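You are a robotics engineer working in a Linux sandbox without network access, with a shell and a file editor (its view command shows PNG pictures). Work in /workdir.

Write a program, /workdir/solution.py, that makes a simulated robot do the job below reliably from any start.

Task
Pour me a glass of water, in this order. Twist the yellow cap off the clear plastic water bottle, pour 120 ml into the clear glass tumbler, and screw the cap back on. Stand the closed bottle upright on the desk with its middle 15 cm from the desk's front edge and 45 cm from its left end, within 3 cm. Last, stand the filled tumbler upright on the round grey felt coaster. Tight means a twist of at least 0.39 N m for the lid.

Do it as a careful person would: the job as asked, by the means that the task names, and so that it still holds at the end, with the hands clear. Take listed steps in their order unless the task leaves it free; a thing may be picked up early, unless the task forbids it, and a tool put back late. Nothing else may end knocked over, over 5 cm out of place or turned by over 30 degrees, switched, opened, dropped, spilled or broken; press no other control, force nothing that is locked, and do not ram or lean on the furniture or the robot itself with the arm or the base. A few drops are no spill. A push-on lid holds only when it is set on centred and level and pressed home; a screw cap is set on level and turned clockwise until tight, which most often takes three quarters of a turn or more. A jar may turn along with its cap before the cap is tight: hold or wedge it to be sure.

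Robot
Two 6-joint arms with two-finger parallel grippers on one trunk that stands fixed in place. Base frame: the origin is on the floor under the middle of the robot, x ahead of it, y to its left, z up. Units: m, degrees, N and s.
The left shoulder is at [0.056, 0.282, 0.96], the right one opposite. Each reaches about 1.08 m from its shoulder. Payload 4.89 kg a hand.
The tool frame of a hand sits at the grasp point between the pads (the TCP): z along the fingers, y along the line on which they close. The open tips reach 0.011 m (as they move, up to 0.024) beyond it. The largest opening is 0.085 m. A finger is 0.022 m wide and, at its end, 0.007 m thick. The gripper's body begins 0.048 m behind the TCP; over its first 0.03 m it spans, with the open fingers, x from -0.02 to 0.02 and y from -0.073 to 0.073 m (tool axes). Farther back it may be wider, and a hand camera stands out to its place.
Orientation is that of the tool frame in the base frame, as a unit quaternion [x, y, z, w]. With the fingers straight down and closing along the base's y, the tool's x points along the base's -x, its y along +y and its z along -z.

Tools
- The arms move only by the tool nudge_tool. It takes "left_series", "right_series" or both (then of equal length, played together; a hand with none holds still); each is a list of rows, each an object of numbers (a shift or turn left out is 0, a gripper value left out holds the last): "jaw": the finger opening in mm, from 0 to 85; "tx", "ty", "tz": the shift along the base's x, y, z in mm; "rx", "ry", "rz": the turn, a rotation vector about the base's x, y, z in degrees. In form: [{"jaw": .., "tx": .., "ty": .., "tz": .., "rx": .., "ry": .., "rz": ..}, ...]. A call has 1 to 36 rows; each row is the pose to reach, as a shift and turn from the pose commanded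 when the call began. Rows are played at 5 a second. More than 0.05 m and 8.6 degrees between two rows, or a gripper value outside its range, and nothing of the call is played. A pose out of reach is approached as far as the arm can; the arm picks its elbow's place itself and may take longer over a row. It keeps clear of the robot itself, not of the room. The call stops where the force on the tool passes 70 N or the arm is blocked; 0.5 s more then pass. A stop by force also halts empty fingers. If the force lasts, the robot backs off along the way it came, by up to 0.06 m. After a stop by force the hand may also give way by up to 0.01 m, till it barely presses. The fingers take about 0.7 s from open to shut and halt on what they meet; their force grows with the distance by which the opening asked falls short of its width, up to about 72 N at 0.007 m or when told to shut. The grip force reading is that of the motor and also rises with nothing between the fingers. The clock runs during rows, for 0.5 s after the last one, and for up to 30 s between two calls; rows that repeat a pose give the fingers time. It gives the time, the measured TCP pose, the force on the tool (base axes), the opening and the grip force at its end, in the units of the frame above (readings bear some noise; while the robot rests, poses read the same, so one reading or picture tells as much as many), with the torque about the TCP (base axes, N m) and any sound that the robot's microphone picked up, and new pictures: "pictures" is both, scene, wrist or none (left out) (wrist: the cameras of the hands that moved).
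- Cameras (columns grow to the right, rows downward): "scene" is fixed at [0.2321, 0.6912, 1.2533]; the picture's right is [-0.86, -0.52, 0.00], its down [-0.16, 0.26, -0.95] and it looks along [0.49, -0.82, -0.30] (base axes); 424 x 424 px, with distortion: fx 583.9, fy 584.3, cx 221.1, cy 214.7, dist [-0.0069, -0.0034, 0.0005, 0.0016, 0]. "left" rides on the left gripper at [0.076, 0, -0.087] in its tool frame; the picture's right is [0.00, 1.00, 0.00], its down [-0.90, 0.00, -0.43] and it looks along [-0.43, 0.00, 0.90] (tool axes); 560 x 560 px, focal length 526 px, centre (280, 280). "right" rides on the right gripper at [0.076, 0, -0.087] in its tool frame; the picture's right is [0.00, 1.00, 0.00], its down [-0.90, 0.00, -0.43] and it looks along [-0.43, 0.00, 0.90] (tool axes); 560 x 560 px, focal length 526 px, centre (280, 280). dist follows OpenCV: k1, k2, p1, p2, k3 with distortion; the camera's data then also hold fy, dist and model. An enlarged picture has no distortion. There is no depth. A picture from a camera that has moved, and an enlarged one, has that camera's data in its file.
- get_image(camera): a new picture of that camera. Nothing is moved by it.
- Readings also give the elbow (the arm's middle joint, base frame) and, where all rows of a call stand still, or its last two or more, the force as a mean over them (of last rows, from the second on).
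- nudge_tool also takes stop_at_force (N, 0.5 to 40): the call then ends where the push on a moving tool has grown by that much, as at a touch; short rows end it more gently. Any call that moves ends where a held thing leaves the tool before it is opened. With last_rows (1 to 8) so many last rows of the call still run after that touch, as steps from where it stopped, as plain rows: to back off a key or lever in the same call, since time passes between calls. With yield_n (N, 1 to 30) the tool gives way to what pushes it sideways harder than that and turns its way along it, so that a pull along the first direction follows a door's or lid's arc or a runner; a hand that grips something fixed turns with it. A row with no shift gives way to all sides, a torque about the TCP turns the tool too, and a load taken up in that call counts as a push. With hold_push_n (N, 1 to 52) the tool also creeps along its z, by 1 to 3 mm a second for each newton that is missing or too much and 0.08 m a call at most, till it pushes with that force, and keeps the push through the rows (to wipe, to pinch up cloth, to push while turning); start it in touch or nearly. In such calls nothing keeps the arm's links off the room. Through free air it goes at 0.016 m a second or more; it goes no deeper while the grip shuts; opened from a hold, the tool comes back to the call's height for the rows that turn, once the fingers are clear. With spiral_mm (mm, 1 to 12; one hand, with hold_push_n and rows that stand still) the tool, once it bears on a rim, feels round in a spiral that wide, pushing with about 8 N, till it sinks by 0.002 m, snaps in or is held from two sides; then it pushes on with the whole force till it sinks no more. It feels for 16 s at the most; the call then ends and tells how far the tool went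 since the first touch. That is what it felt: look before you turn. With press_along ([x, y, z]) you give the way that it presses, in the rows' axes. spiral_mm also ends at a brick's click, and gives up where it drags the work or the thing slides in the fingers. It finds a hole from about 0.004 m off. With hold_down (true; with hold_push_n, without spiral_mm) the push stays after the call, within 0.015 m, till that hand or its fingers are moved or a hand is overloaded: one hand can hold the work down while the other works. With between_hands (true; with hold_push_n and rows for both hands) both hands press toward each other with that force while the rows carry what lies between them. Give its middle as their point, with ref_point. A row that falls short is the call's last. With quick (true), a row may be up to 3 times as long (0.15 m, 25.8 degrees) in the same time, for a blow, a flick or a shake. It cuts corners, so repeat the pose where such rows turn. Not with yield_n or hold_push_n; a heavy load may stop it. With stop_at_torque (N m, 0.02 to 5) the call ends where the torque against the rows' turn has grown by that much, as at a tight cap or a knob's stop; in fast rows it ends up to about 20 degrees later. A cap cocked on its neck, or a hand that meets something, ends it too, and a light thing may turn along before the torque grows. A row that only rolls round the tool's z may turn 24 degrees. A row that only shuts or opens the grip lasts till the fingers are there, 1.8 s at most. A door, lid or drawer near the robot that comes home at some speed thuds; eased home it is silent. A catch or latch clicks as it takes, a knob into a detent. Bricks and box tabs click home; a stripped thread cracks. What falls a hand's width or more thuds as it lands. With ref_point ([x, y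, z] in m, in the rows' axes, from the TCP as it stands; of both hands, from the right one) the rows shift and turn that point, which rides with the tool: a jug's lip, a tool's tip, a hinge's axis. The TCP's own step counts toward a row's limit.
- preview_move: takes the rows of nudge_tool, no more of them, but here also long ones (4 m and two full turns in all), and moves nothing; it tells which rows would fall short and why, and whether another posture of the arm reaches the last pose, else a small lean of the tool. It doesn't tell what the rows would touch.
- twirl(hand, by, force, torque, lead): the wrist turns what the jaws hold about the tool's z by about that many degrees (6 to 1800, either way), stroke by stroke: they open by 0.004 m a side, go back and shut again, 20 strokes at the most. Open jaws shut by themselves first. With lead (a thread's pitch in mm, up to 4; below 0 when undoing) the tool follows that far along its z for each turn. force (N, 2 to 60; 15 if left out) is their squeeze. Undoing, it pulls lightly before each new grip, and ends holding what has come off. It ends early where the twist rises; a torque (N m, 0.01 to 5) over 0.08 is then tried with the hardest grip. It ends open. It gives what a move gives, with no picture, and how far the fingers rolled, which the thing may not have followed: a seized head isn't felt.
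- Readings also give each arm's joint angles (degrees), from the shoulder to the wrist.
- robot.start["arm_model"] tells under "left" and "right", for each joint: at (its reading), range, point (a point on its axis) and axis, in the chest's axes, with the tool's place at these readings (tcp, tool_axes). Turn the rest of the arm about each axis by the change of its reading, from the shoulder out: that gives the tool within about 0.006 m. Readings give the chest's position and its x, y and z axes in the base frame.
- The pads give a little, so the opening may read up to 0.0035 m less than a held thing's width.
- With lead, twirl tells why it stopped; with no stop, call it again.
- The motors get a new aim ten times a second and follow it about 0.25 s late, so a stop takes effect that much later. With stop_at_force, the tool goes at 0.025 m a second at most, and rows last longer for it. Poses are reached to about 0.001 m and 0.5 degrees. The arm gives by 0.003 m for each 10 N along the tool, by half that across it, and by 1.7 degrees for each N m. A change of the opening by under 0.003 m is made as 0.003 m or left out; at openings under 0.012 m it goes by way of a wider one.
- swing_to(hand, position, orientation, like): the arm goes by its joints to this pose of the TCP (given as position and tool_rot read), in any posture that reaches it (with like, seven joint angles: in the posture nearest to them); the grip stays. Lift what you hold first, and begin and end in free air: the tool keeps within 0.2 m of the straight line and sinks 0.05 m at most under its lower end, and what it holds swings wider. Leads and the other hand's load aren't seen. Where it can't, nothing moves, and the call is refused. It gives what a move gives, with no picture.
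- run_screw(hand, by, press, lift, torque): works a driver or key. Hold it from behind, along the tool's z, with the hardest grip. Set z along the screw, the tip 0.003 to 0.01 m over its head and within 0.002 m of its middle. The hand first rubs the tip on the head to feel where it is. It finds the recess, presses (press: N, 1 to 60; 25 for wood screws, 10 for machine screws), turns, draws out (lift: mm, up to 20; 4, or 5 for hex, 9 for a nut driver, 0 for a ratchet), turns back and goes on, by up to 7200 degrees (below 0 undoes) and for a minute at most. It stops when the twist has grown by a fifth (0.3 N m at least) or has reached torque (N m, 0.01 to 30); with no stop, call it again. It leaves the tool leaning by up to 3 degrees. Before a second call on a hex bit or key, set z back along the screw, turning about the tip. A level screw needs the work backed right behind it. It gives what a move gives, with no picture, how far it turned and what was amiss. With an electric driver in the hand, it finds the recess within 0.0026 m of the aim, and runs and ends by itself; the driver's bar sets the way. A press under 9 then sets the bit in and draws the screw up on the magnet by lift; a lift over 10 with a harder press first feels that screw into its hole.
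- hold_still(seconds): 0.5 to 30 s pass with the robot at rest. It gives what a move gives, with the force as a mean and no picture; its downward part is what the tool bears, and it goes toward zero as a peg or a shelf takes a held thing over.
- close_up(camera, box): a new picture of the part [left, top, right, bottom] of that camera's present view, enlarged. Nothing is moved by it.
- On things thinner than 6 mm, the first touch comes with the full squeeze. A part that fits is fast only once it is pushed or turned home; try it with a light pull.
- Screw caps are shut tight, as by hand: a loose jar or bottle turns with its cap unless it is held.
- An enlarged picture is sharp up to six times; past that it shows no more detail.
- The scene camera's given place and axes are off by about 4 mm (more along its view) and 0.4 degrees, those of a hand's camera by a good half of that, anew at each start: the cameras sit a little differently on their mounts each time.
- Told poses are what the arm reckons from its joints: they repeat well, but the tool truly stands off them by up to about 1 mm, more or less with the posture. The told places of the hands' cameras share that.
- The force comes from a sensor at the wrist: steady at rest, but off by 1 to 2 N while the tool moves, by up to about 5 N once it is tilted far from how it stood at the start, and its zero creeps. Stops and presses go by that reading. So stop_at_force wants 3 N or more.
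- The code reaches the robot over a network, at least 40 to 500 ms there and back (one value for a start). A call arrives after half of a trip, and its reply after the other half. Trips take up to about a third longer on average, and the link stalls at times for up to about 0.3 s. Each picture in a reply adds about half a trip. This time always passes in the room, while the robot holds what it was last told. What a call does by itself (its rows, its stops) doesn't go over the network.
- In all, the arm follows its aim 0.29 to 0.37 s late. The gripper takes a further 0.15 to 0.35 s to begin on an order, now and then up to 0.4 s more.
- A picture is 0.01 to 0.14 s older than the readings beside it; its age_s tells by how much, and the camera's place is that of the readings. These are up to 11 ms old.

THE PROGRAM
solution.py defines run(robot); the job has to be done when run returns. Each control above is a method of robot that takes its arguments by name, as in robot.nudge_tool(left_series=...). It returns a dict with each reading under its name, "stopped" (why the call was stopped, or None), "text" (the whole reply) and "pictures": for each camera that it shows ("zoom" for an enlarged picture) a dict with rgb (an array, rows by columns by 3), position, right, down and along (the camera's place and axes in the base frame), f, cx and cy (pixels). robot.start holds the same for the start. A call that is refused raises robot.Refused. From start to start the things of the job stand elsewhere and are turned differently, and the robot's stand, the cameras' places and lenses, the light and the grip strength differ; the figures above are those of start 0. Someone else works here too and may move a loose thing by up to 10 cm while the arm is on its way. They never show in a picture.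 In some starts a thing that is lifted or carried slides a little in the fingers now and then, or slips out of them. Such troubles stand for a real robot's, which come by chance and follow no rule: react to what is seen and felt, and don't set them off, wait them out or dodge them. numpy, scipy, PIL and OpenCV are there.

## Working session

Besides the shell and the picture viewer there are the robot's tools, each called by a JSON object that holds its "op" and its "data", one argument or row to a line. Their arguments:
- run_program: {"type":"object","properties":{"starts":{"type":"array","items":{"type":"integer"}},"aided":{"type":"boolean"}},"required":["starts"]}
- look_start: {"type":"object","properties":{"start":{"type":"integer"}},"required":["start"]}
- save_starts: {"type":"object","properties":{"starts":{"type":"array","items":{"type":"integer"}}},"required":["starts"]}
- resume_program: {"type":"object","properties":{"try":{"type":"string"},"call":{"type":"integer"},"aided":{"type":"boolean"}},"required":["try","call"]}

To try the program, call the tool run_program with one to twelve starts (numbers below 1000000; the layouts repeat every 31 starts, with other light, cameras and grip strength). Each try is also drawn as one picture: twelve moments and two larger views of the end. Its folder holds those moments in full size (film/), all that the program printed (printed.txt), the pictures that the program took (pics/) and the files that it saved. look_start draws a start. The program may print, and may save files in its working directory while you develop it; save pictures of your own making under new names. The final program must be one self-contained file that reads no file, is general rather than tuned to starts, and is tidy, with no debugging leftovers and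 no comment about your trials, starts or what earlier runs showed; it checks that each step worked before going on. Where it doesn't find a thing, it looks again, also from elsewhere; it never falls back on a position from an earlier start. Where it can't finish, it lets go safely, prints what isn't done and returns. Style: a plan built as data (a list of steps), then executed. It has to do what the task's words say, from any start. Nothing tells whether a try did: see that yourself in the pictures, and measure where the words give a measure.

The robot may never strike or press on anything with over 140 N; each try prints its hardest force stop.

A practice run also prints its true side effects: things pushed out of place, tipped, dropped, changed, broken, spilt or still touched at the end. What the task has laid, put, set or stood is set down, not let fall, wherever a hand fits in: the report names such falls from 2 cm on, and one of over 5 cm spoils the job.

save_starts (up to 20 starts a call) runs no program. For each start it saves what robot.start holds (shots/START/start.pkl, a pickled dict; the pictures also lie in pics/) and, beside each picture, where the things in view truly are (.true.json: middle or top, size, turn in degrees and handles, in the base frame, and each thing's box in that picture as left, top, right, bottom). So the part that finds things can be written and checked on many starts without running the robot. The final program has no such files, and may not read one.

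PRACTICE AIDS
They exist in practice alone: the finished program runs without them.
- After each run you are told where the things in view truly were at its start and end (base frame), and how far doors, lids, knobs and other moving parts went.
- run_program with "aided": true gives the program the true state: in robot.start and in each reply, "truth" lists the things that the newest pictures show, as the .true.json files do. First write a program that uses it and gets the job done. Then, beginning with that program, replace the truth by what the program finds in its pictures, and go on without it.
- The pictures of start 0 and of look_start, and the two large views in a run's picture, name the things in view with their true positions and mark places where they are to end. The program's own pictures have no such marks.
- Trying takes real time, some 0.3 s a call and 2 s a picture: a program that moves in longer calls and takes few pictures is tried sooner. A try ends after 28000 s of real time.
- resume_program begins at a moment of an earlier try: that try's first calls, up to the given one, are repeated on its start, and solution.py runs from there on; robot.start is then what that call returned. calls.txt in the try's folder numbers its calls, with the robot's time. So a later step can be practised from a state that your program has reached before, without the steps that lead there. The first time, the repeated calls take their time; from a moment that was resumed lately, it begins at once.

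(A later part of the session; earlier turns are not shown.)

```bash
cd /workdir; md5sum solution.py /tmp/final_v8.py; wc -l src/*.py; ls runs | tail -20; ls runs/030_start511 runs/030_start511/pics | head -60
```

```text
438cbfcc22fc661549276e0595d23385  solution.py
438cbfcc22fc661549276e0595d23385  /tmp/final_v8.py
  132 src/a_head.py
  347 src/b_vision.py
  242 src/c_room.py
  187 src/d_arm.py
  521 src/e_job.py
 1429 total
027_start425
027_start426
027_start427
027_start428
027_start429
027_start430
028_start500
028_start501
028_start502
028_start503
028_start504
028_start505
028_start506
028_start507
028_start508
028_start509
028_start510
028_start511
029_start511
030_start511
runs/030_start511:
calls.txt
film
film.png
pics
printed.txt
solution.py

runs/030_start511/pics:
028_right.json
028_right.png
```

```bash
cd /workdir; cat src/a_head.py src/d_arm.py
```

```text
"""Pour a glass of water with two arms.

The left hand holds the bottle from the side. The right hand turns the cap, watches the
water level with its camera and carries the tumbler. Lengths are in metres, angles in
degrees and volumes in millilitres.
"""
from collections import namedtuple
from functools import lru_cache
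from itertools import chain, islice

import cv2
import numpy as np
from scipy.optimize import least_squares
from scipy.spatial.transform import Rotation

# What is asked for.
POUR_ML = 120.0
FROM_FRONT, FROM_LEFT = 0.15, 0.45
TIGHT_NM = 0.39

# The things; heights count from each thing's foot.
DESK_Z = 0.75
CLEAR_DEPTH, EDGE_ROUNDING = 0.27, 0.003
COASTER_R, COASTER_H = 0.048, 0.005
GLASS_H, GLASS_FLOOR, GLASS_RIM_H = 0.092, 0.0103, 0.0907
GLASS_FOOT_R, GLASS_TOP_R, GLASS_RIM_R, GLASS_FLOOR_R = 0.0346, 0.0396, 0.0384, 0.0328
GLASS_FLARE = 0.055
BOTTLE_R, BOTTLE_H, LIP_R = 0.032, 0.213, 0.012
CAP_R, CAP_LOW, CAP_TOP = 0.0157, 0.2033, 0.2163
RING_LOW, RING_TOP = 0.1970, 0.2015

THINGS = ("bottle", "coaster", "tumbler")
ON_BOTTLE, IN_HAND, DROPPED = "on the bottle", "in the hand", "on the desk"
VESSELS = {"bottle": (BOTTLE_R, CAP_TOP), "tumbler": (GLASS_TOP_R, GLASS_H)}

# The arms. A pose is x, y, z, heading, dip and roll; at roll 0 the camera is on top.
BASES = {"left": np.array([0.06, 0.42, 0.96]), "right": np.array([0.06, -0.42, 0.96])}
SIDES = {"left": 1.0, "right": -1.0}
UPPER_ARM, FOREARM, WRIST_ASIDE, WRIST_LINK, HAND_LENGTH, REACH = 0.425, 0.392, 0.134, 0.1, 0.242, 0.803
CAMERA_AT = np.array([0.0757, 0.0, -0.0873])
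CAMERA_AXES = np.array([[0.0, 1.0, 0.0], [-0.9028, 0.0, -0.43], [-0.43, 0.0, 0.9028]]).T
ROW_KEYS = ("tx", "ty", "tz", "rx", "ry", "rz")
OPEN = 0.085
RESTS = {"left": (0.5, 0.33, 1.15, -5, 25, 0), "right": (0.5, -0.33, 1.15, 0, 90, 180)}
POSTURES = {"left": (0, 0, 0, 110, 20, -70, 0), "right": (0, 0, 0, 90, 90, 90, 0)}
TRAVEL, LIFT, COASTER_LIFT = 0.31, 0.02, 0.036
SQUEEZE, LEAST_LOAD_N = 0.0075, 1.4
CAP_WIDTH, THREAD_PITCH = 0.0312, 0.003
# The right hand's heights on the shut cap, on the cap just set on, and with its fingertips on the bottle's shoulder.
CAP_GRIP_H, CAP_SEAT_H, SHOULDER_H = 0.222, 0.225, 0.202
FIRST_ROLL, LAST_ROLL = 12, 348

# The rounds of looks over the desk: each hand's poses, and how well the tumbler's faint outline has to fit by then.
LOOKOUTS = (
    ({"left": ((0.52, 0.12, 1.15, 0, 30, 0), (0.52, 0.38, 1.15, 0, 30, 0)),
      "right": ((0.68, -0.10, 1.2, 0, 90, 180), (0.68, -0.36, 1.2, 0, 90, 180))}, 0.33),
    ({"left": ((0.62, 0.05, 1.1, -15, 25, 0), (0.58, 0.42, 1.1, -10, 25, 0)),
      "right": ((0.7, 0.0, 1.12, 20, 75, 180), (0.72, -0.25, 1.12, 0, 75, 180))}, 0.24),
)

# A grip's approach lists how far back, how high and how dipped the hand is at each look.
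Grip = namedtuple("Grip", "hand thing height dip roll width approach")
BOTTLE_GRIP = Grip("left", "bottle", 0.09, 0, 0, 0.0632, ((0.17, TRAVEL, 15), (0.08, 0.15, 0), (0.0, 0.15, 0)))
GLASS_GRIP = Grip("right", "tumbler", 0.066, 42, 180, 0.0772, ((0.13, TRAVEL, 75), (0.1, 0.15, 50), (0.075, 0.07, 42)))
SPARE_GRIP = Grip("left", "tumbler", 0.062, 15, 0, 0.0768, ((0.2, TRAVEL, 25), (0.13, 0.15, 15), (0.075, 0.066, 15)))
GRIPS = (BOTTLE_GRIP, GLASS_GRIP, SPARE_GRIP)

UP = np.array([0.0, 0.0, 1.0])


class Failed(Exception):
    """A step could not be done."""


# ---------------------------------------------------------------- geometry

def turn(vector):
    return Rotation.from_rotvec(vector, degrees=True).as_matrix()


def turn_between(a, b):
    return Rotation.from_matrix(b @ a.T).as_rotvec(degrees=True)


def axes_of(poses):
    return Rotation.from_euler("ZYZ", np.asarray(poses)[..., 3:] + [0, 90, 180], degrees=True).as_matrix()


def dense(path, step=0.02, swing=5.0):
    """The poses along a path, no farther apart than step and swing."""
    path = np.array(path, float)
    poses = [path[:1]]
    for a, b in zip(path, path[1:]):
        count = max(np.linalg.norm((b - a)[:3]) / step, np.abs((b - a)[3:]).sum() / swing, 1)
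        poses.append(np.linspace(a, b, int(np.ceil(count)) + 1)[1:])
    return np.vstack(poses)


def raised(pose, by):
    return np.add(pose, [0, 0, by, 0, 0, 0])


def toward(heading):
    return np.array([np.cos(np.radians(heading)), np.sin(np.radians(heading)), 0.0])


def bearing(vector):
    return float(np.degrees(np.arctan2(vector[1], vector[0])))


def at(place, height=0.0):
    """The point at this height over the desk."""
    return np.array([place[0], place[1], DESK_Z + height])


def apart(a, b):
    return float(np.hypot(a[0] - b[0], a[1] - b[1]))


def circle(count, first=0.0, last=360.0):
    """Unit points of a level arc, and their tangents."""
    a = np.radians(first + (last - first) * (np.arange(count) + 0.5) / count)
    return np.c_[np.cos(a), np.sin(a), 0 * a], np.c_[-np.sin(a), np.cos(a), 0 * a]


def grid(*axes):
    return np.stack(np.meshgrid(*axes, indexing="ij"), -1).reshape(-1, len(axes))


def around(reach, step):
    return step * np.arange(-round(reach / step), round(reach / step) + 1)



# ---------------------------------------------------------------- the arms

class Arm:
    """An arm with its hand and its camera."""

    def __init__(self, robot, hand, readings):
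        self.robot, self.hand, self.readings = robot, hand, readings
        self.angles = np.array(RESTS[hand][3:], float)
        self.camera_shift = np.zeros(3)

    def __getitem__(self, reading):
        return np.array(self.readings[f"{self.hand}_{reading}"])

    @property
    def pose(self):
        return np.r_[self["position"], self.angles]

    @property
    def height(self):
        return self["position"][2] - DESK_Z

    @property
    def axes(self):
        return Rotation.from_quat(self["tool_rot"]).as_matrix()

    def call(self, control, **arguments):
        try:
            reply = getattr(self.robot, control)(**arguments)
        except self.robot.Refused as refusal:
            raise Failed(f"the robot refused a call: {refusal}") from None
        self.readings.update(reply)
        return reply

    def play(self, rows, **options):
        """Play rows; gives why they were stopped, or None."""
        return self.call("nudge_tool", **{f"{self.hand}_series": rows}, **options)["stopped"]

    def follow(self, path, step, swing, settle=True, **options):
        """Go along a path of poses; gives why the arm was stopped, or None."""
        poses = dense([self.pose, *path], step, swing)[1:]
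        if swing > 8:
            poses = np.vstack([self.pose, poses])
        if settle:
            poses = np.vstack([poses, poses[-1]])
        size = min(36, int(165 / swing))
        for part in np.array_split(poses, -(-len(poses) // size)):
            passed = dense([self.pose, *part], 1.0, 1.0)
            rows = np.c_[1000 * (part[:, :3] - self["position"]), turn_between(self.axes, axes_of(part))]
            stopped = self.play([dict(zip(ROW_KEYS, row)) for row in rows.tolist()], **options)
            if stopped or np.linalg.norm(turn_between(self.axes, axes_of(part[-1]))) > 3:
                self.angles = passed[np.linalg.norm(turn_between(self.axes, axes_of(passed)), axis=1).argmin(), 3:]
                return stopped or "it fell short"
            self.angles = part[-1, 3:]
        return None

    def move(self, *path, step=0.04, swing=7.0, **options):
        """Go along a path through free air."""
        stopped = self.follow(path, step, swing, **options)
        if stopped or np.linalg.norm(self["position"] - path[-1][:3]) > 0.008:
            raise Failed(f"the {self.hand} arm did not get to its aim: {stopped or 'it fell short'}")

    def feel(self, pose, force, step=0.004):
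        """Go to a pose, but stop at a touch; tells whether it was stopped."""
        return bool(self.follow([pose], step, 4.0, settle=False, stop_at_force=force))

    def roll(self, to):
        """Roll the hand in free air."""
        self.move(np.r_[self.pose[:5], to], swing=20.0)

    def swing(self, pose):
        self.call("swing_to", hand=self.hand, position=list(pose[:3]), like=list(POSTURES[self.hand]),
                  orientation=Rotation.from_matrix(axes_of(pose)).as_quat().tolist())
        self.angles = np.array(pose[3:], float)

    def jaw(self, opening):
        self.play([{"jaw": round(1000 * opening, 1)}] * 2)

    def grips(self, width):
        return -0.004 < self["width"] - width < 0.003

    def wait(self, seconds):
        self.call("hold_still", seconds=seconds)

    def rise(self):
        """Go straight up to the height at which the hand clears all things."""
        if self.height < TRAVEL - 0.005:
            self.move(np.r_[at(self.pose, TRAVEL), self.angles])

    def look(self):
        return View.of(self.call("get_image", camera=self.hand)["pictures"][self.hand], self.camera_shift)

    def look_closely(self, box):
        """An enlarged view, and the time at which it was taken."""
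        picture = self.call("close_up", camera=self.hand, box=box)["pictures"]["zoom"]
        return View.of(picture, self.camera_shift), self.readings["time"] - picture["age_s"]


class Pouring:
    """The left hand tips the bottle over the tumbler while the right one watches neck and water."""

    FIRST_TILT, LAST_TILT = 56.0, 104.0
    SHORT_ML, TOP_UP_ML = 5.0, 18.0
    MOST_RISE_ML, MOST_FALL_ML = 30.0, 12.0

    def __init__(self, left, right):
        self.left, self.right = left, right
        self.poured, self.tilt = 0.0, self.FIRST_TILT
        self.place = self.heading = self.box = self.gauge = self.slid = None

    @property
    def full(self):
        return self.poured > POUR_ML - self.SHORT_ML

    def aim(self, place, heading):
        """Take the measure of the tumbler that stands before the right hand's camera."""
        self.place, self.heading, self.slid = place, heading, np.zeros(3)
        self.box = self.right.look().box(at(place, 0.088), 0.102)
        view = self.right.look_closely(self.box)[0]
        self.gauge = Gauge(view, glass_foot(view, place))
        note("foot", self.gauge.foot)

    def tip(self, tilt, swing):
        now = self.left.pose[5]
        tilts = np.linspace(now, tilt, int(abs(tilt - now) / (swing - 0.1)) + 2)[1:]
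        self.left.move(*[pour_pose(self.place, self.heading, value, self.slid) for value in tilts],
                       swing=swing, settle=False)

    def watch(self):
        """Read the gauge and follow the neck if it has moved; gives the reading and its time."""
        view, time = self.right.look_closely(self.box)
        if not self.left.grips(BOTTLE_GRIP.width):
            raise Failed("the bottle is no longer in the hand")
        if not self.gauge.in_place(view):
            raise Failed("the tumbler is no longer in its place")
        off = neck_slide(view, self.left["position"] + self.left.axes @ self.slid, self.left.axes)
        note("lip", off, self.slid)
        if off is not None and np.linalg.norm(off) > 0.007:
            self.slid = self.slid + np.clip(off, -0.015, 0.015)
        reading = self.gauge.read(view)
        self.poured = min(reading or self.poured, self.poured + self.MOST_RISE_ML)
        return reading, time

    def trickle(self):
        """Tilt on, no faster than the water rises, until the measure is about full or its level is hidden.

        Moving water reads high, a thin stream most of all; a full stream runs on for a moment."""
        excess, run_on = (6.0, 0.0) if self.poured > POUR_ML - self.TOP_UP_ML else (1.0, 1.3)
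        levels, times, last = [], [], 0.0
        while self.tilt < self.LAST_TILT:
            self.tip(self.tilt, 3.0)
            reading, time = self.watch()
            levels, times = levels[-2:] + [self.poured], times[-2:] + [time]
            flow = (self.poured - levels[0]) / max(time - times[0], 1.0)
            missing = POUR_ML + excess - self.poured
            note("pour", self.tilt, self.poured, flow, time)
            if missing < run_on * np.clip(flow, 2.0, 15.0) or reading < last - self.MOST_FALL_ML:
                return
            wanted = np.clip(missing / 7, 2.5, 7.0)
            if not self.poured:
                self.tilt += 3.0 if self.tilt < 68 else 1.5
            elif max(flow, reading - last) < wanted:
                self.tilt += 0.085 * wanted + 0.1
            last = reading
        raise Failed("no more water comes out of the bottle")

    def fill(self):
        """Pour, let the water come to rest, and add to it until the measure is full; ends upright."""
        try:
            self.left.move(pour_pose(self.place, self.heading, 0.0))
            self.tip(self.FIRST_TILT, 4.0)
            self.watch()
            for _ in range(6):
                self.trickle()
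                self.tilt -= 1.0
                self.tip(self.tilt - 15, 7.0)
                self.left.wait(2.0)
                self.watch()
                note("calm", self.poured)
                if self.full:
                    return
            raise Failed("the measure did not get full")
        finally:
            self.tilt = max(self.tilt - 4.0, self.FIRST_TILT)
            self.tip(min(self.left.pose[5], self.FIRST_TILT), 7.0)
            self.tip(0.0, 4.0)
```

```bash
cd /workdir; cat src/e_job.py
```

```text
# ---------------------------------------------------------------- the job

class Job:
    """The steps of the job and what is known while they run."""

    def __init__(self, robot):
        readings = dict(robot.start)
        self.arms = {hand: Arm(robot, hand, readings) for hand in BASES}
        self.left, self.right = self.arms["left"], self.arms["right"]
        self.desk = None
        self.held = None
        self.lifted = self.tare = 0.0
        self.exits = {hand: [] for hand in BASES}
        self.cap = ON_BOTTLE
        self.pouring = Pouring(self.left, self.right)

    # -- looking

    def views_from(self, lookouts):
        views = {}
        for hand, poses in lookouts.items():
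            self.rest(hand)
            for pose in poses:
                self.arms[hand].move(pose)
                views.setdefault(hand, []).append(self.arms[hand].look())
            self.rest(hand)
        return views

    def find(self, thing, views, reach=None, least=0.29):
        """Look for a thing in these views, within reach of where it was; notes its place if found."""
        area, places = self.desk.area, self.desk.places
        x, y = last = places.get(thing, (0.0, 0.0))
        if reach:
            area = (x - reach, x + reach, y - reach, y + reach)
        if thing == "bottle":
            place = find_bottle(views, area, self.cap == ON_BOTTLE)
        elif thing == "coaster":
            place = find_coaster(views, area)
        else:
            place = find_glass(views, area, places["bottle"], self.desk.ground(last), last, least)
        note("found", thing, place)
        if place is not None:
            places[thing] = tuple(place)
        return place is not None

    def glimpse(self, thing, arm):
        """Find a thing near its last place; where it blends with what is behind it, look from a little higher."""
        if self.find(thing, [arm.look()], 0.12):
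            return True
        pose = arm.pose
        arm.move(raised(pose, 0.025))
        view = arm.look()
        arm.move(pose)
        return self.find(thing, [view], 0.12)

    def still_there(self, thing, arm):
        """Look at a thing; if it has been moved, find where it comes to rest and give False."""
        places = self.desk.places
        for look in range(6):
            last = places[thing]
            if not self.glimpse(thing, arm):
                self.search(thing)
                break
            if apart(places[thing], last) < (0.003 if look else 0.015):
                if not look:
                    return True
                break
            arm.wait(1.0)
        print(f"The {thing} stands elsewhere; planning anew.")
        return False

    def survey(self):
        for hand, arm in self.arms.items():
            arm.jaw(OPEN)
            arm.swing(RESTS[hand])
        views = []
        for lookouts, least in LOOKOUTS:
            for hand, own in self.views_from(lookouts).items():
                shift = camera_shift(own)
                views += [view.shifted(shift - self.arms[hand].camera_shift) for view in own]
                self.arms[hand].camera_shift = shift
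                note("shift", hand, shift)
            edges = find_desk(views)
            note("desk", edges)
            self.desk = Desk(*edges) if edges else None
            if self.desk and all(self.find(thing, views, least=least) for thing in THINGS):
                return
        self.desk = None
        raise Failed("the desk, the bottle, the coaster or the tumbler was not found")

    def search(self, *things):
        """Look over the whole desk again for things that may not be where they were."""
        self.let_go()
        views = []
        for lookouts, least in LOOKOUTS:
            views += chain(*self.views_from(lookouts).values())
            if all(self.find(thing, views, least=least) for thing in things):
                return
        raise Failed(f"the {' or the '.join(things)} was not found")

    # -- carrying

    def back_off(self, hand):
        """Draw a hand that has let go back to where it sees the thing whole."""
        path, self.exits[hand] = self.exits[hand][:2], self.exits[hand][2:]
        if path:
            self.arms[hand].move(*path, step=0.03)

    def rest(self, hand):
        """Bring a hand that holds no vessel up and out of the way."""
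        arm = self.arms[hand]
        path, self.exits[hand] = self.exits[hand], []
        if path:
            arm.move(*path, step=0.03)
        if np.linalg.norm(arm.pose[:3] - RESTS[hand][:3]) > 0.01:
            arm.rise()
            arm.move(RESTS[hand])

    def fetch(self, grip, heading):
        """Take hold of a thing, looking at it on the way; False if it is not where it was."""
        if self.held == grip:
            return True
        self.let_go()
        for hand in BASES:
            if hand != grip.hand or self.exits[hand]:
                self.rest(hand)
        arm, places = self.arms[grip.hand], self.desk.places
        arm.rise()
        for stage in range(len(grip.approach)):
            pose = way_in(grip, places[grip.thing], heading)[stage]
            arm.move(pose)
            self.exits[grip.hand].insert(0, pose)
            if not self.still_there(grip.thing, arm):
                return False
        *_, before, pose = way_in(grip, places[grip.thing], heading)
        if np.linalg.norm((arm.pose - before)[:3]) > 0.0015:
            arm.move(before)
        self.exits[grip.hand][0] = before
        if arm.feel(raised(pose, self.desk.ground(places[grip.thing])), 6.0, 0.005):
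            raise Failed(f"the hand met something on its way to the {grip.thing}")
        self.shut_on(grip)
        return True

    def shut_on(self, grip):
        """Shut the open hand on the thing that stands between its fingers."""
        arm = self.arms[grip.hand]
        self.tare = arm["contact_force"][2]
        arm.jaw(grip.width - SQUEEZE)
        if not arm.grips(grip.width):
            arm.jaw(OPEN)
            raise Failed(f"the {grip.thing} was not between the fingers")
        self.held, self.exits[grip.hand] = grip, []

    def regrip(self):
        """Let the held thing stand flat on its foot for a moment, and grip it anew at the right height.

        Where a finger meets the thing on the way down, a grip in between brings it to the middle."""
        grip, arm = self.held, self.arms[self.held.hand]
        for _ in range(3):
            self.let_go()
            pose = raised(grip_pose(grip, arm.pose[:2], arm.pose[3]), self.desk.ground(arm.pose))
            stopped = abs(arm.pose[2] - pose[2]) > 0.0015 and arm.feel(pose, 6.0)
            self.shut_on(grip)
            if not stopped:
                return

    def check_hold(self):
        """Follow the held thing's place, and notice if it has left the hand."""
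        grip, arm = self.held, self.arms[self.held.hand]
        self.desk.places[grip.thing] = tuple(arm.pose[:2])
        if not arm.grips(grip.width):
            self.lifted = 0.0
            self.let_go()
            raise Failed(f"the {grip.thing} slipped out of the hand")

    def lift(self, height):
        """Have the held thing at least this high over what it stood on."""
        if height > self.lifted:
            arm = self.arms[self.held.hand]
            pose, self.lifted = raised(arm.pose, height - self.lifted), height
            arm.move(pose, step=0.01, settle=False)

    def convey(self, route):
        """Carry the held thing along a route, just over the desk; where it slides down, grip it anew."""
        grip, arm = self.held, self.arms[self.held.hand]
        stops = [(arm.pose[:2], arm.pose[3]), *route[1:]]
        for height, leg in self.desk.legs(dense([grip_pose(grip, *stop) for stop in stops], 0.018, 4.0)):
            try:
                self.lift(height)
                arm.move(*raised(leg, arm.pose[2] - leg[0, 2]), step=0.02, swing=4.5)
            finally:
                self.check_hold()
            note("load", self.tare - arm["contact_force"][2])
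            if self.tare - arm["contact_force"][2] < LEAST_LOAD_N:
                print(f"The {grip.thing} has slid in the fingers; gripping it anew.")
                self.regrip()

    def set_down(self):
        """Lower the held thing until it stands; a touch that comes early has to be felt twice."""
        if not self.lifted:
            return
        grip, arm = self.held, self.arms[self.held.hand]
        pose = raised(grip_pose(grip, arm.pose[:2], arm.pose[3]), self.desk.ground(arm.pose))
        touched = pose[2]
        for _ in range(4):
            stopped = arm.feel(raised(pose, -0.012), 3.0, 0.003)
            if not stopped or arm.pose[2] < pose[2] + 0.001 or abs(arm.pose[2] - touched) < 0.001:
                break
            touched = arm.pose[2]
        note("set down", arm.pose[2] - pose[2])
        self.lifted = 0.0
        self.check_hold()

    def let_go(self):
        """Stand the held vessel on the desk and open the hand; rest takes the hand away."""
        self.set_down()
        if self.held:
            grip, arm, self.held = self.held, self.arms[self.held.hand], None
            arm.jaw(OPEN)
            self.exits[grip.hand] = way_in(grip, arm.pose[:2], arm.pose[3])[-2::-1]

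    def carry_out(self, plan):
        """Do the first carry that plan(grips) gives, again and again, until it gives no more."""
        for _ in range(8):
            carries = plan([grip for grip in GRIPS if grip.hand == "left" or self.cap != IN_HAND])
            note("plan", carries)
            if carries is None:
                raise Failed("there is no room to move the things")
            if not carries:
                return
            grip, route = carries[0]
            if self.fetch(grip, route[0][1]):
                self.convey(route)
                self.set_down()
                self.desk.places[grip.thing] = route[-1][0]
        raise Failed("the things did not stay where they were put")

    def hold_bottle(self):
        """Have the bottle standing in the left hand where it can be opened, and the tumbler beside it."""
        places = self.desk.places
        for _ in range(4):
            self.carry_out(self.desk.arrangement)
            station = places["bottle"]
            if self.fetch(BOTTLE_GRIP, self.desk.heading_at(BOTTLE_GRIP, station, ("tumbler", places["tumbler"]))):
                places["bottle"] = station
                return
        raise Failed("the bottle could not be taken")

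    def stand(self, thing, goal, within):
        """Stand a thing at the place that goal() gives, let go and see that it is there."""
        for _ in range(4):
            self.carry_out(lambda grips: self.desk.carries_after_clearing([(thing, goal())], grips, ["tumbler"]))
            hand = self.held.hand if self.held else "right"
            self.let_go()
            self.back_off(hand)
            view = self.arms[hand].look()
            things = ("coaster", thing) if thing == "tumbler" else (thing,)
            if not all(self.find(name, [view], 0.12) for name in things):
                self.search(thing)
            self.rest(hand)
            if apart(self.desk.places[thing], goal()) < within:
                return
        raise Failed(f"the {thing} does not stand at its place")

    # -- the cap

    def find_neck(self, rolls):
        """The place of the neck from two opposite views, in which the camera's errors cancel."""
        station = self.left.pose[:2]
        area = (station[0] - 0.03, station[0] + 0.03, station[1] - 0.03, station[1] + 0.03)
        self.right.rise()
        self.right.move(cap_pose(station, TRAVEL, rolls[0], 0.04))
        for extra in (0, 45, -45):
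            found = []
            for roll in np.add(rolls, extra):
                self.right.roll(roll)
                self.right.move(cap_pose(station, 0.285, roll, 0.04))
                found.append(find_bottle([self.right.look()], area, self.cap == ON_BOTTLE))
            note("neck", found)
            if all(place is not None for place in found) and apart(*found) < 0.01:
                return np.mean(found, 0)
        raise Failed("the bottle's neck was not found")

    def check_cap(self):
        """How far the cap has slid into the right hand; notices if it has left the hand."""
        if not self.right.grips(CAP_WIDTH):
            self.cap = DROPPED
            raise Failed("the cap slipped out of the hand")
        slid = cap_slide(self.right.look().in_tool(self.right.camera_shift))
        note("cap slid", slid)
        return slid or 0.0

    def take_cap(self, neck, height, roll):
        """Grip the cap anew, with the hand at this height and roll."""
        self.right.jaw(CAP_WIDTH + 0.018)
        self.cap = ON_BOTTLE
        self.right.move(cap_pose(neck, self.right.height, self.right.pose[5]))
        self.right.roll(roll)
        if self.right.feel(cap_pose(neck, height, roll), 6.0, 0.005):
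            raise Failed("the fingers met something beside the cap")
        self.right.jaw(CAP_WIDTH - SQUEEZE)
        if not self.right.grips(CAP_WIDTH):
            raise Failed("the cap was not between the fingers")

    def turn_cap(self, to, swing, **options):
        """Roll the hand that holds the cap, following the thread; tells whether it was stopped."""
        pose = self.right.pose
        aim = raised(np.r_[pose[:5], to], -THREAD_PITCH * (to - pose[5]) / 360)
        return bool(self.right.follow([aim], 0.01, swing, settle=False, **options))

    def cap_lifts(self):
        """Pull lightly at the cap; it is either lifted off or left where its thread holds it."""
        pose = self.right.pose
        held_back = self.right.feel(raised(pose, 0.016), 6.0, 0.003)
        if held_back:
            self.right.feel(pose, 6.0, 0.003)
        self.cap = ON_BOTTLE if held_back else IN_HAND
        return not held_back

    def open_bottle(self):
        if self.cap != ON_BOTTLE:
            return
        self.hold_bottle()
        self.regrip()
        self.right.jaw(OPEN)
        neck = self.find_neck((90, 270))
        self.right.move(cap_pose(neck, 0.26, 270))
        height = CAP_GRIP_H
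        for _ in range(4):
            self.take_cap(neck, height, LAST_ROLL)
            self.turn_cap(LAST_ROLL - 30, 5.0)
            self.turn_cap(FIRST_ROLL, 18.0)
            if self.cap_lifts():
                self.right.rise()
                self.check_cap()
                return
            height = CAP_SEAT_H
        raise Failed("the cap did not come off")

    def seat_cap(self, neck, feel_round):
        """Set the held cap on the neck; where it or a finger bears on the rim, feel round. Tells whether it sank.

        A cap that has slid so deep that the fingertips come near the bottle's shoulder is then gripped anew."""
        self.right.roll(FIRST_ROLL)
        self.right.move(cap_pose(neck, CAP_SEAT_H + 0.025, FIRST_ROLL))
        seat = max(CAP_SEAT_H - self.check_cap(), SHOULDER_H)
        for _ in range(3):
            self.right.feel(cap_pose(neck, seat - 0.005, FIRST_ROLL), 5.0, 0.003)
            if self.right.height < seat + 0.009:
                break
        note("touch", self.right.height - seat)
        for spirals in range(3):
            if self.right.height > seat + 0.003 or (feel_round and not spirals):
                self.right.play([{}] * 5, hold_push_n=8, spiral_mm=5)
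                note("seat", self.right.height - seat, self.right.pose[:2] - neck)
        sunk = self.right.height <= seat + 0.003
        if not sunk:
            self.right.rise()
        elif seat < SHOULDER_H + 0.006:
            self.take_cap(self.right.pose[:2], CAP_SEAT_H, FIRST_ROLL)
        return sunk

    def screw_stroke(self):
        """Turn the cap on as far as the wrist goes, the last degrees by feel; tells whether it is tight."""
        self.right.wait(0.5)
        slack = self.right["moment"][2]
        while (self.right.pose[5] < LAST_ROLL - 24
               and self.turn_cap(LAST_ROLL - 18, 7.0, stop_at_torque=0.2, hold_push_n=5)):
            twists = [0.0]
            while len(twists) <= 6 and twists[-1] < TIGHT_NM + 0.16:
                self.turn_cap(self.right.pose[5] + 3, 3.0)
                twists.append(self.right["moment"][2] - slack)
            note("tight", self.right.pose[5], twists, self.right.height)
            if twists[-1] >= TIGHT_NM + 0.16 or min(twists[-3:]) > TIGHT_NM + 0.04:
                return True
        return False

    def close_bottle(self):
        self.open_bottle()
        if self.cap == DROPPED:
            raise Failed("the cap is not in the hand")
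        self.hold_bottle()
        self.regrip()
        for attempt in range(4):
            if self.seat_cap(self.find_neck((270, 90)), feel_round=attempt > 0):
                tight = self.screw_stroke()
                if tight or not self.cap_lifts():
                    break
        else:
            raise Failed("the cap did not catch the thread")
        self.cap = ON_BOTTLE
        if tight and self.right.pose[5] - FIRST_ROLL < 150:
            raise Failed("the cap jammed early and may sit cocked")
        for _ in range(3):
            if not tight:
                self.take_cap(self.right.pose[:2], CAP_GRIP_H, FIRST_ROLL)
                tight = self.screw_stroke()
        if not tight:
            raise Failed("the cap did not get tight")
        self.right.jaw(OPEN)
        self.rest("right")

    def lay_cap_down(self):
        """Lay the held cap on a free spot of the desk."""
        way = self.desk.way_to_lay_cap()
        if way is None:
            raise Failed("there is no free spot for the cap")
        self.right.rise()
        self.right.move(*way)
        self.right.feel(raised(way[-1], -0.035), 4.0, 0.003)
        self.right.jaw(CAP_WIDTH + 0.018)
        self.cap = DROPPED
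        self.rest("right")

    # -- pouring

    def pour(self):
        if self.pouring.full:
            return
        places = self.desk.places
        for _ in range(4):
            self.hold_bottle()
            station, planned = places["bottle"], places["tumbler"]
            heading, watch = self.desk.pour_setup(planned, places["coaster"])
            self.right.move(np.r_[at(watch, TRAVEL), watch[3:]])
            self.right.move(watch)
            if self.still_there("tumbler", self.right):
                break
            self.rest("right")
        else:
            raise Failed("the tumbler did not stay in its place")
        self.pouring.aim(places["tumbler"], heading)
        places["tumbler"] = planned
        route = self.desk.route_to_pour(station, planned)
        self.convey(route)
        try:
            self.lift(LIFT)
            self.pouring.fill()
        finally:
            self.check_hold()
        print(f"The tumbler holds {self.pouring.poured:.0f} ml.")
        self.convey(route[::-1])
        self.set_down()
        places["bottle"] = station

    # -- serving

    def put_bottle(self):
        self.stand("bottle", lambda: self.desk.goal, 0.014)

    def serve(self):
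        places = self.desk.places
        self.right.move(np.r_[at(places["coaster"], TRAVEL) - 0.12 * toward(10), 10, 80, 180])
        self.still_there("coaster", self.right)
        self.stand("tumbler", lambda: places["coaster"], 0.01)

    def inspect(self):
        """Look over the finished desk, and put right what has been moved meanwhile."""
        places = self.desk.places
        self.search(*VESSELS)
        if apart(places["bottle"], self.desk.goal) > 0.022:
            self.put_bottle()
        if apart(places["tumbler"], places["coaster"]) > 0.016:
            self.serve()

    # -- mishaps

    def clear_hands(self):
        """Stand down what is held and take both hands out of the way; the cap stays in the hand."""
        if self.cap != IN_HAND and not (self.held and self.held.hand == "right"):
            self.right.jaw(OPEN)
            self.rest("right")
        self.let_go()
        for hand in BASES:
            self.rest(hand)

    def take_stock(self):
        """After a mishap, see anew where the vessels are."""
        self.clear_hands()
        if self.desk:
            self.search(*VESSELS)

    def give_up(self):
        self.clear_hands()
        if self.cap == IN_HAND:
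            self.lay_cap_down()


Step = namedtuple("Step", "name action")
PLAN = [
    Step("find the things", Job.survey),
    Step("twist the cap off", Job.open_bottle),
    Step("pour the water", Job.pour),
    Step("screw the cap back on", Job.close_bottle),
    Step("stand the bottle at its place", Job.put_bottle),
    Step("stand the tumbler on the coaster", Job.serve),
    Step("see that all stands as asked", Job.inspect),
]
LOOK_AGAIN = Step("see where the things are", Job.take_stock)
GIVE_UP = Step("put everything down", Job.give_up)


def succeeds(job, step):
    try:
        step.action(job)
    except Failed as failure:
        print(f"Could not {step.name}: {failure}.")
        return False
    return True


def run(robot):
    job = Job(robot)
    for index, step in enumerate(PLAN):
        if not (succeeds(job, step) or any(succeeds(job, LOOK_AGAIN) and succeeds(job, step) for _ in range(3))):
            succeeds(job, GIVE_UP)
            print("Not done: " + "; ".join(left.name for left in PLAN[index:]) + ".")
            return
    print("Done.")
```

```bash
cd /workdir; cat src/c_room.py
```

```text
# ---------------------------------------------------------------- finding room

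def arm_balls(hand, poses, opening):
    """Balls that cover hand and forearm at each pose (middles, radii), and which poses the arm reaches.

    The left arm works with its wrist turned over."""
    poses, side = np.atleast_2d(poses), SIDES[hand]
    axes = axes_of(poses)
    z = axes[:, :, 2]
    wrist = poses[:, :3] - HAND_LENGTH * z - BASES[hand]
    plane = np.radians(arm_plane(hand, (wrist + BASES[hand]).T))
    out, normal = np.c_[np.cos(plane), np.sin(plane), 0 * plane], np.c_[-np.sin(plane), np.cos(plane), 0 * plane]
    link = side * np.cross(normal, z)
    bend = np.linalg.norm(link, axis=1)
    link /= bend[:, None]
    knuckle = wrist - WRIST_LINK * link + side * WRIST_ASIDE * normal
    span = np.linalg.norm(knuckle, axis=1)
    rise = np.arcsin(knuckle[:, 2] / span) + np.arccos(
        np.minimum((UPPER_ARM ** 2 + span ** 2 - FOREARM ** 2) / (2 * UPPER_ARM * span), 1.0))
    elbow = UPPER_ARM * (np.cos(rise)[:, None] * out + np.sin(rise)[:, None] * UP)
    unrolled = (np.cross(link, z) * axes[:, :, 1]).sum(1) > np.cos(np.radians(172))
    half = opening / 2
    parts = np.array([(0, s * y, depth, r) for s in (1, -1) for y, depth, r in
                      ((half + 0.004, 0.004, 0.013), (half + 0.008, -0.022, 0.016), (half + 0.008, -0.055, 0.023))]
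                     + [(0, 0, -0.09, 0.042), (0, 0, -0.135, 0.045), (0, 0, -0.185, 0.047), (0.076, 0, -0.1, 0.033)])
    joints = [wrist, wrist - WRIST_LINK * link] + [knuckle + k * (elbow - knuckle) for k in (0.0, 0.25, 0.5)]
    middles = np.concatenate([poses[:, None, :3] + parts[:, :3] @ axes.transpose(0, 2, 1),
                              BASES[hand] + np.stack(joints, 1)], 1)
    return middles, np.r_[parts[:, 3], [0.06] * 5], (span < REACH) & (span > 0.3) & (bend > 0.35) & unrolled


def arm_plane(hand, wrist):
    """The bearing of the upright plane in which the arm lies with its wrist at this place."""
    x, y = wrist[0] - BASES[hand][0], wrist[1] - BASES[hand][1]
    return np.degrees(np.arctan2(y, x) + SIDES[hand] * np.arcsin(WRIST_ASIDE / np.hypot(x, y)))


def arms_apart(left_poses, right_pose):
    left, left_radii, _ = arm_balls("left", left_poses, BOTTLE_GRIP.width)
    right, right_radii, _ = arm_balls("right", right_pose, CAP_WIDTH)
    return (np.linalg.norm(left[:, :, None] - right[0], axis=-1) - left_radii[:, None] - right_radii).min()


def grip_pose(grip, place, heading):
    return np.r_[at(place, grip.height), heading, grip.dip, grip.roll]


def way_in(grip, place, heading):
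    """The poses by which a hand comes to its grip, the grip's own last."""
    return [np.r_[at(place, height) - back * toward(heading), heading, dip, grip.roll]
            for back, height, dip in grip.approach] + [grip_pose(grip, place, heading)]


def cap_pose(place, height, roll, aside=0.0):
    """The right hand over the bottle; aside shifts it so that the neck comes under its camera."""
    pose = np.r_[at(place, height), arm_plane("right", place), 90.0, roll]
    pose[:3] -= aside * axes_of(pose)[:, 0]
    return pose


def pour_pose(place, heading, tilt, slid=0.0):
    """The left hand's pose that tilts the bottle's lip over a tumbler, clear of its rim and of the desk.

    slid is how far the neck has moved in the hand, in tool axes."""
    c, s = np.cos(np.radians(tilt)), np.sin(np.radians(tilt))
    height = 0.025 + max(GLASS_H, BOTTLE_H * c + (BOTTLE_R - LIP_R) * s)
    back = np.interp(tilt, (0, 30, 45, 55), (0.115, 0.06, 0.026, 0.012))
    pose = np.r_[at(place, height) + back * toward(heading + 90), heading, 0.0, tilt]
    pose[:3] -= axes_of(pose) @ np.add([BOTTLE_H - BOTTLE_GRIP.height, LIP_R, 0.0], slid)
    return pose


def watch_pose(place, heading, roll):
    """The right hand's pose that shows tumbler and bottle neck beside the cap that it holds."""
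    sight = axes_of([0, 0, 0, heading, 24, roll])
    axes = sight @ turn([0, 12, 0])
    angles = Rotation.from_matrix(axes).as_euler("ZYZ", degrees=True) - [0, 90, 180]
    return np.r_[at(place, 0.068) - 0.28 * sight[:, 2] - axes @ CAMERA_AT, angles[:2], angles[2] % 360]


def first_found(results):
    return next((result for result in results if result is not None), None)


class Desk:
    """Where the things stand, and the moves that there is room for."""

    def __init__(self, front, left_end):
        self.front, self.left_end = front, left_end
        self.goal = (front + FROM_FRONT, left_end - FROM_LEFT)
        self.area = (front + 0.01, front + 0.48, -0.62, left_end)
        self.places = {}

    def spots(self, near):
        """Places on the desk's clear front strip, off the coaster, nearest first."""
        spots = grid(self.front + np.arange(0.055, 0.2, 0.035), np.arange(-0.3, self.left_end - 0.09, 0.04))
        return sorted((tuple(spot) for spot in spots if self.bare(spot)), key=lambda spot: apart(spot, near))

    def bare(self, place):
        return (0.045 < place[0] - self.front < CLEAR_DEPTH - 0.05
                and apart(place, self.places["coaster"]) > COASTER_R + GLASS_FOOT_R + 0.015)

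    def ground(self, place):
        """The height over the desk at which a vessel stands at this place."""
        return COASTER_H if apart(place, self.places["coaster"]) < COASTER_R else 0.0

    def room(self, hand, poses, opening, *things):
        """The least gap between the arm and the desk or the given (thing, place); negative out of reach."""
        middles, radii, reached = arm_balls(hand, poses, opening)
        x, y, z = middles.transpose(2, 0, 1)
        clutter = np.interp(x - self.front, (CLEAR_DEPTH, CLEAR_DEPTH + 0.03, 0.45, 0.5), (0, 0.025, 0.025, 0.11))
        gaps = np.hypot(np.maximum(self.front - x, 0), np.maximum(z - DESK_Z - clutter, 0)) + 0.005
        for thing, place in things:
            radius, height = VESSELS[thing]
            gaps = np.minimum(gaps, np.hypot(np.maximum(np.hypot(x - place[0], y - place[1]) - radius, 0),
                                             np.maximum(z - DESK_Z - height, 0)))
        return float((gaps - radii).min()) if reached.all() else -1.0

    @lru_cache(maxsize=None)
    def heading_at(self, grip, place, other):
        """The heading from which a hand best takes or leaves a thing at this place, or None."""
        ahead = bearing(np.subtract(place, BASES[grip.hand][:2]))
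        best, least = None, 0.008
        for offset in (0, -10, 10, -20, 20, -30, 30, -40, 40):
            room = min(self.room(grip.hand, dense(way_in(grip, place, ahead + offset), 0.03, 15), OPEN, other), 0.025)
            if room > least + 0.002:
                best, least = ahead + offset, room
            if least > 0.022:
                break
        return best

    def legs(self, poses):
        """The (lift, poses) of a carry's legs; over the coaster they are higher and short, so as not to drag it."""
        near = [k for k in range(1, len(poses)) if apart(poses[k], self.places["coaster"]) < COASTER_R + GLASS_TOP_R]
        first, *others = np.split(poses, near[::2])
        return [(LIFT, first)] + [(COASTER_LIFT, leg) for leg in others]

    def passable(self, grip, stops, other):
        """Whether a thing can be carried just over the desk through these (place, heading)."""
        poses = dense([raised(grip_pose(grip, *stop), LIFT) for stop in stops], 0.02, 8)
        gaps = np.linalg.norm(poses[:, :2] - other[1], axis=1) - BOTTLE_R - GLASS_TOP_R
        return gaps.min() > min(0.02, gaps[0] - 0.001) and self.room(grip.hand, poses, grip.width, other) > 0.008

    @lru_cache(maxsize=None)
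    def route(self, grip, start, end, other, last_heading=None):
        """The (place, heading) stops by which a hand carries a thing past the other one, or None."""
        first = start, self.heading_at(grip, start, other)
        if first[1] is None or apart(end, other[1]) < 0.095:
            return None
        last = end, self.heading_at(grip, end, other) if last_heading is None else last_heading
        if last[1] is None:
            return None
        if self.passable(grip, (first, last), other):
            return first, last
        for via in sorted(self.spots(start), key=lambda spot: apart(start, spot) + apart(spot, end))[:40]:
            middle = via, self.heading_at(grip, via, other) if apart(via, other[1]) > 0.095 else None
            if middle[1] is not None and self.passable(grip, (first, middle, last), other):
                return first, middle, last
        return None

    def carries(self, goals, grips):
        """The (grip, route) of each carry that takes the things to these (thing, place) in turn, or None."""
        places, carries = dict(self.places), []
        for thing, end in goals:
            if places[thing] == end:
                continue
            other = next((name, places[name]) for name in VESSELS if name != thing)
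            routes = ((grip, self.route(grip, places[thing], end, other)) for grip in grips if grip.thing == thing)
            carries.append(next(((grip, route) for grip, route in routes if route), None))
            if carries[-1] is None:
                return None
            places[thing] = end
        return carries

    def carries_after_clearing(self, goals, grips, movable):
        """As carries, but if need be one of the movable things is first stood somewhere else."""
        firsts = [[]] + [[(thing, spot)] for thing in movable for spot in self.spots(self.places[thing])[::2]
                         if apart(spot, self.goal) > 0.06]
        return first_found(self.carries(first + goals, grips) for first in firsts)

    @lru_cache(maxsize=None)
    def pour_setup(self, place, coaster):
        """The left hand's heading and the right hand's pose for a pour at this place, or None."""
        for heading in (-20, -10, -30, 0):
            tilting = np.array([pour_pose(place, heading, tilt) for tilt in range(0, 105, 8)])
            if (place[0] + 0.25 * toward(heading + 90)[0] > self.front + CLEAR_DEPTH
                    or self.room("left", tilting, BOTTLE_GRIP.width, ("tumbler", place)) < 0.006):
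                continue
            for sight in (heading + 70, heading + 55, heading + 85):
                for roll in (270, 90):
                    watch = watch_pose(place, sight, roll)
                    if (apart(at(place) + 0.07 * toward(sight), coaster) > 0.09
                            and self.room("right", [raised(watch, 0.15), watch], CAP_WIDTH) > 0.03
                            and arms_apart(tilting, watch) > 0.05):
                        return heading, watch
        return None

    def route_to_pour(self, station, place):
        heading = self.pour_setup(place, self.places["coaster"])[0]
        beside = tuple(pour_pose(place, heading, 0.0)[:2])
        return self.route(BOTTLE_GRIP, station, beside, ("tumbler", place), heading)

    @lru_cache(maxsize=None)
    def cap_reachable(self, place):
        poses = [cap_pose(place, TRAVEL, roll, 0.04) for roll in (90, 270)]
        return self.room("right", poses, OPEN) > 0

    def way_to_lay_cap(self):
        """The poses by which the right hand comes down over a free spot, or None."""
        vessels = [(thing, self.places[thing]) for thing in VESSELS]
        ways = ([cap_pose(spot, height, 180) for height in (TRAVEL, 0.05)] for spot in self.spots(RESTS["right"]))
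        return first_found(way for way in ways if self.room("right", dense(way), CAP_WIDTH + 0.018, *vessels) > 0.02)

    def good_for_pour(self, place):
        """Whether the tumbler can be filled here and then be taken past the finished bottle."""
        coaster = self.places["coaster"]
        return bool(self.bare(place) and apart(place, self.goal) > 0.115 and self.pour_setup(place, coaster)
                    and self.route(GLASS_GRIP, place, coaster, ("bottle", self.goal)))

    def good_station(self, station, place):
        """Whether the bottle can be opened and shut here with the tumbler at place."""
        return bool(self.bare(station) and apart(station, self.goal) > 0.055 and apart(station, place) > 0.115
                    and station[1] > place[1] + 0.05 and self.cap_reachable(station)
                    and self.route_to_pour(station, place)
                    and self.route(BOTTLE_GRIP, station, self.goal, ("tumbler", place)))

    def layouts(self):
        """Good places for the tumbler and the bottle, the present ones first, each in both orders."""
        bottle, tumbler = self.places["bottle"], self.places["tumbler"]
        for place in filter(self.good_for_pour, [tumbler] + self.spots(np.add(self.goal, (0.0, -0.18)))):
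            stations = [bottle] + self.spots(at(place) + 0.13 * toward(100))
            for station in islice((spot for spot in stations if self.good_station(spot, place)), 2):
                yield [("tumbler", place), ("bottle", station)]
                yield [("bottle", station), ("tumbler", place)]

    def arrangement(self, grips):
        """The carries after which the bottle can be opened and the tumbler filled, or None."""
        return first_found(chain(
            (self.carries(goals, grips) for goals in islice(self.layouts(), 60)),
            (self.carries_after_clearing(goals, grips, VESSELS) for goals in islice(self.layouts(), 12))))
```

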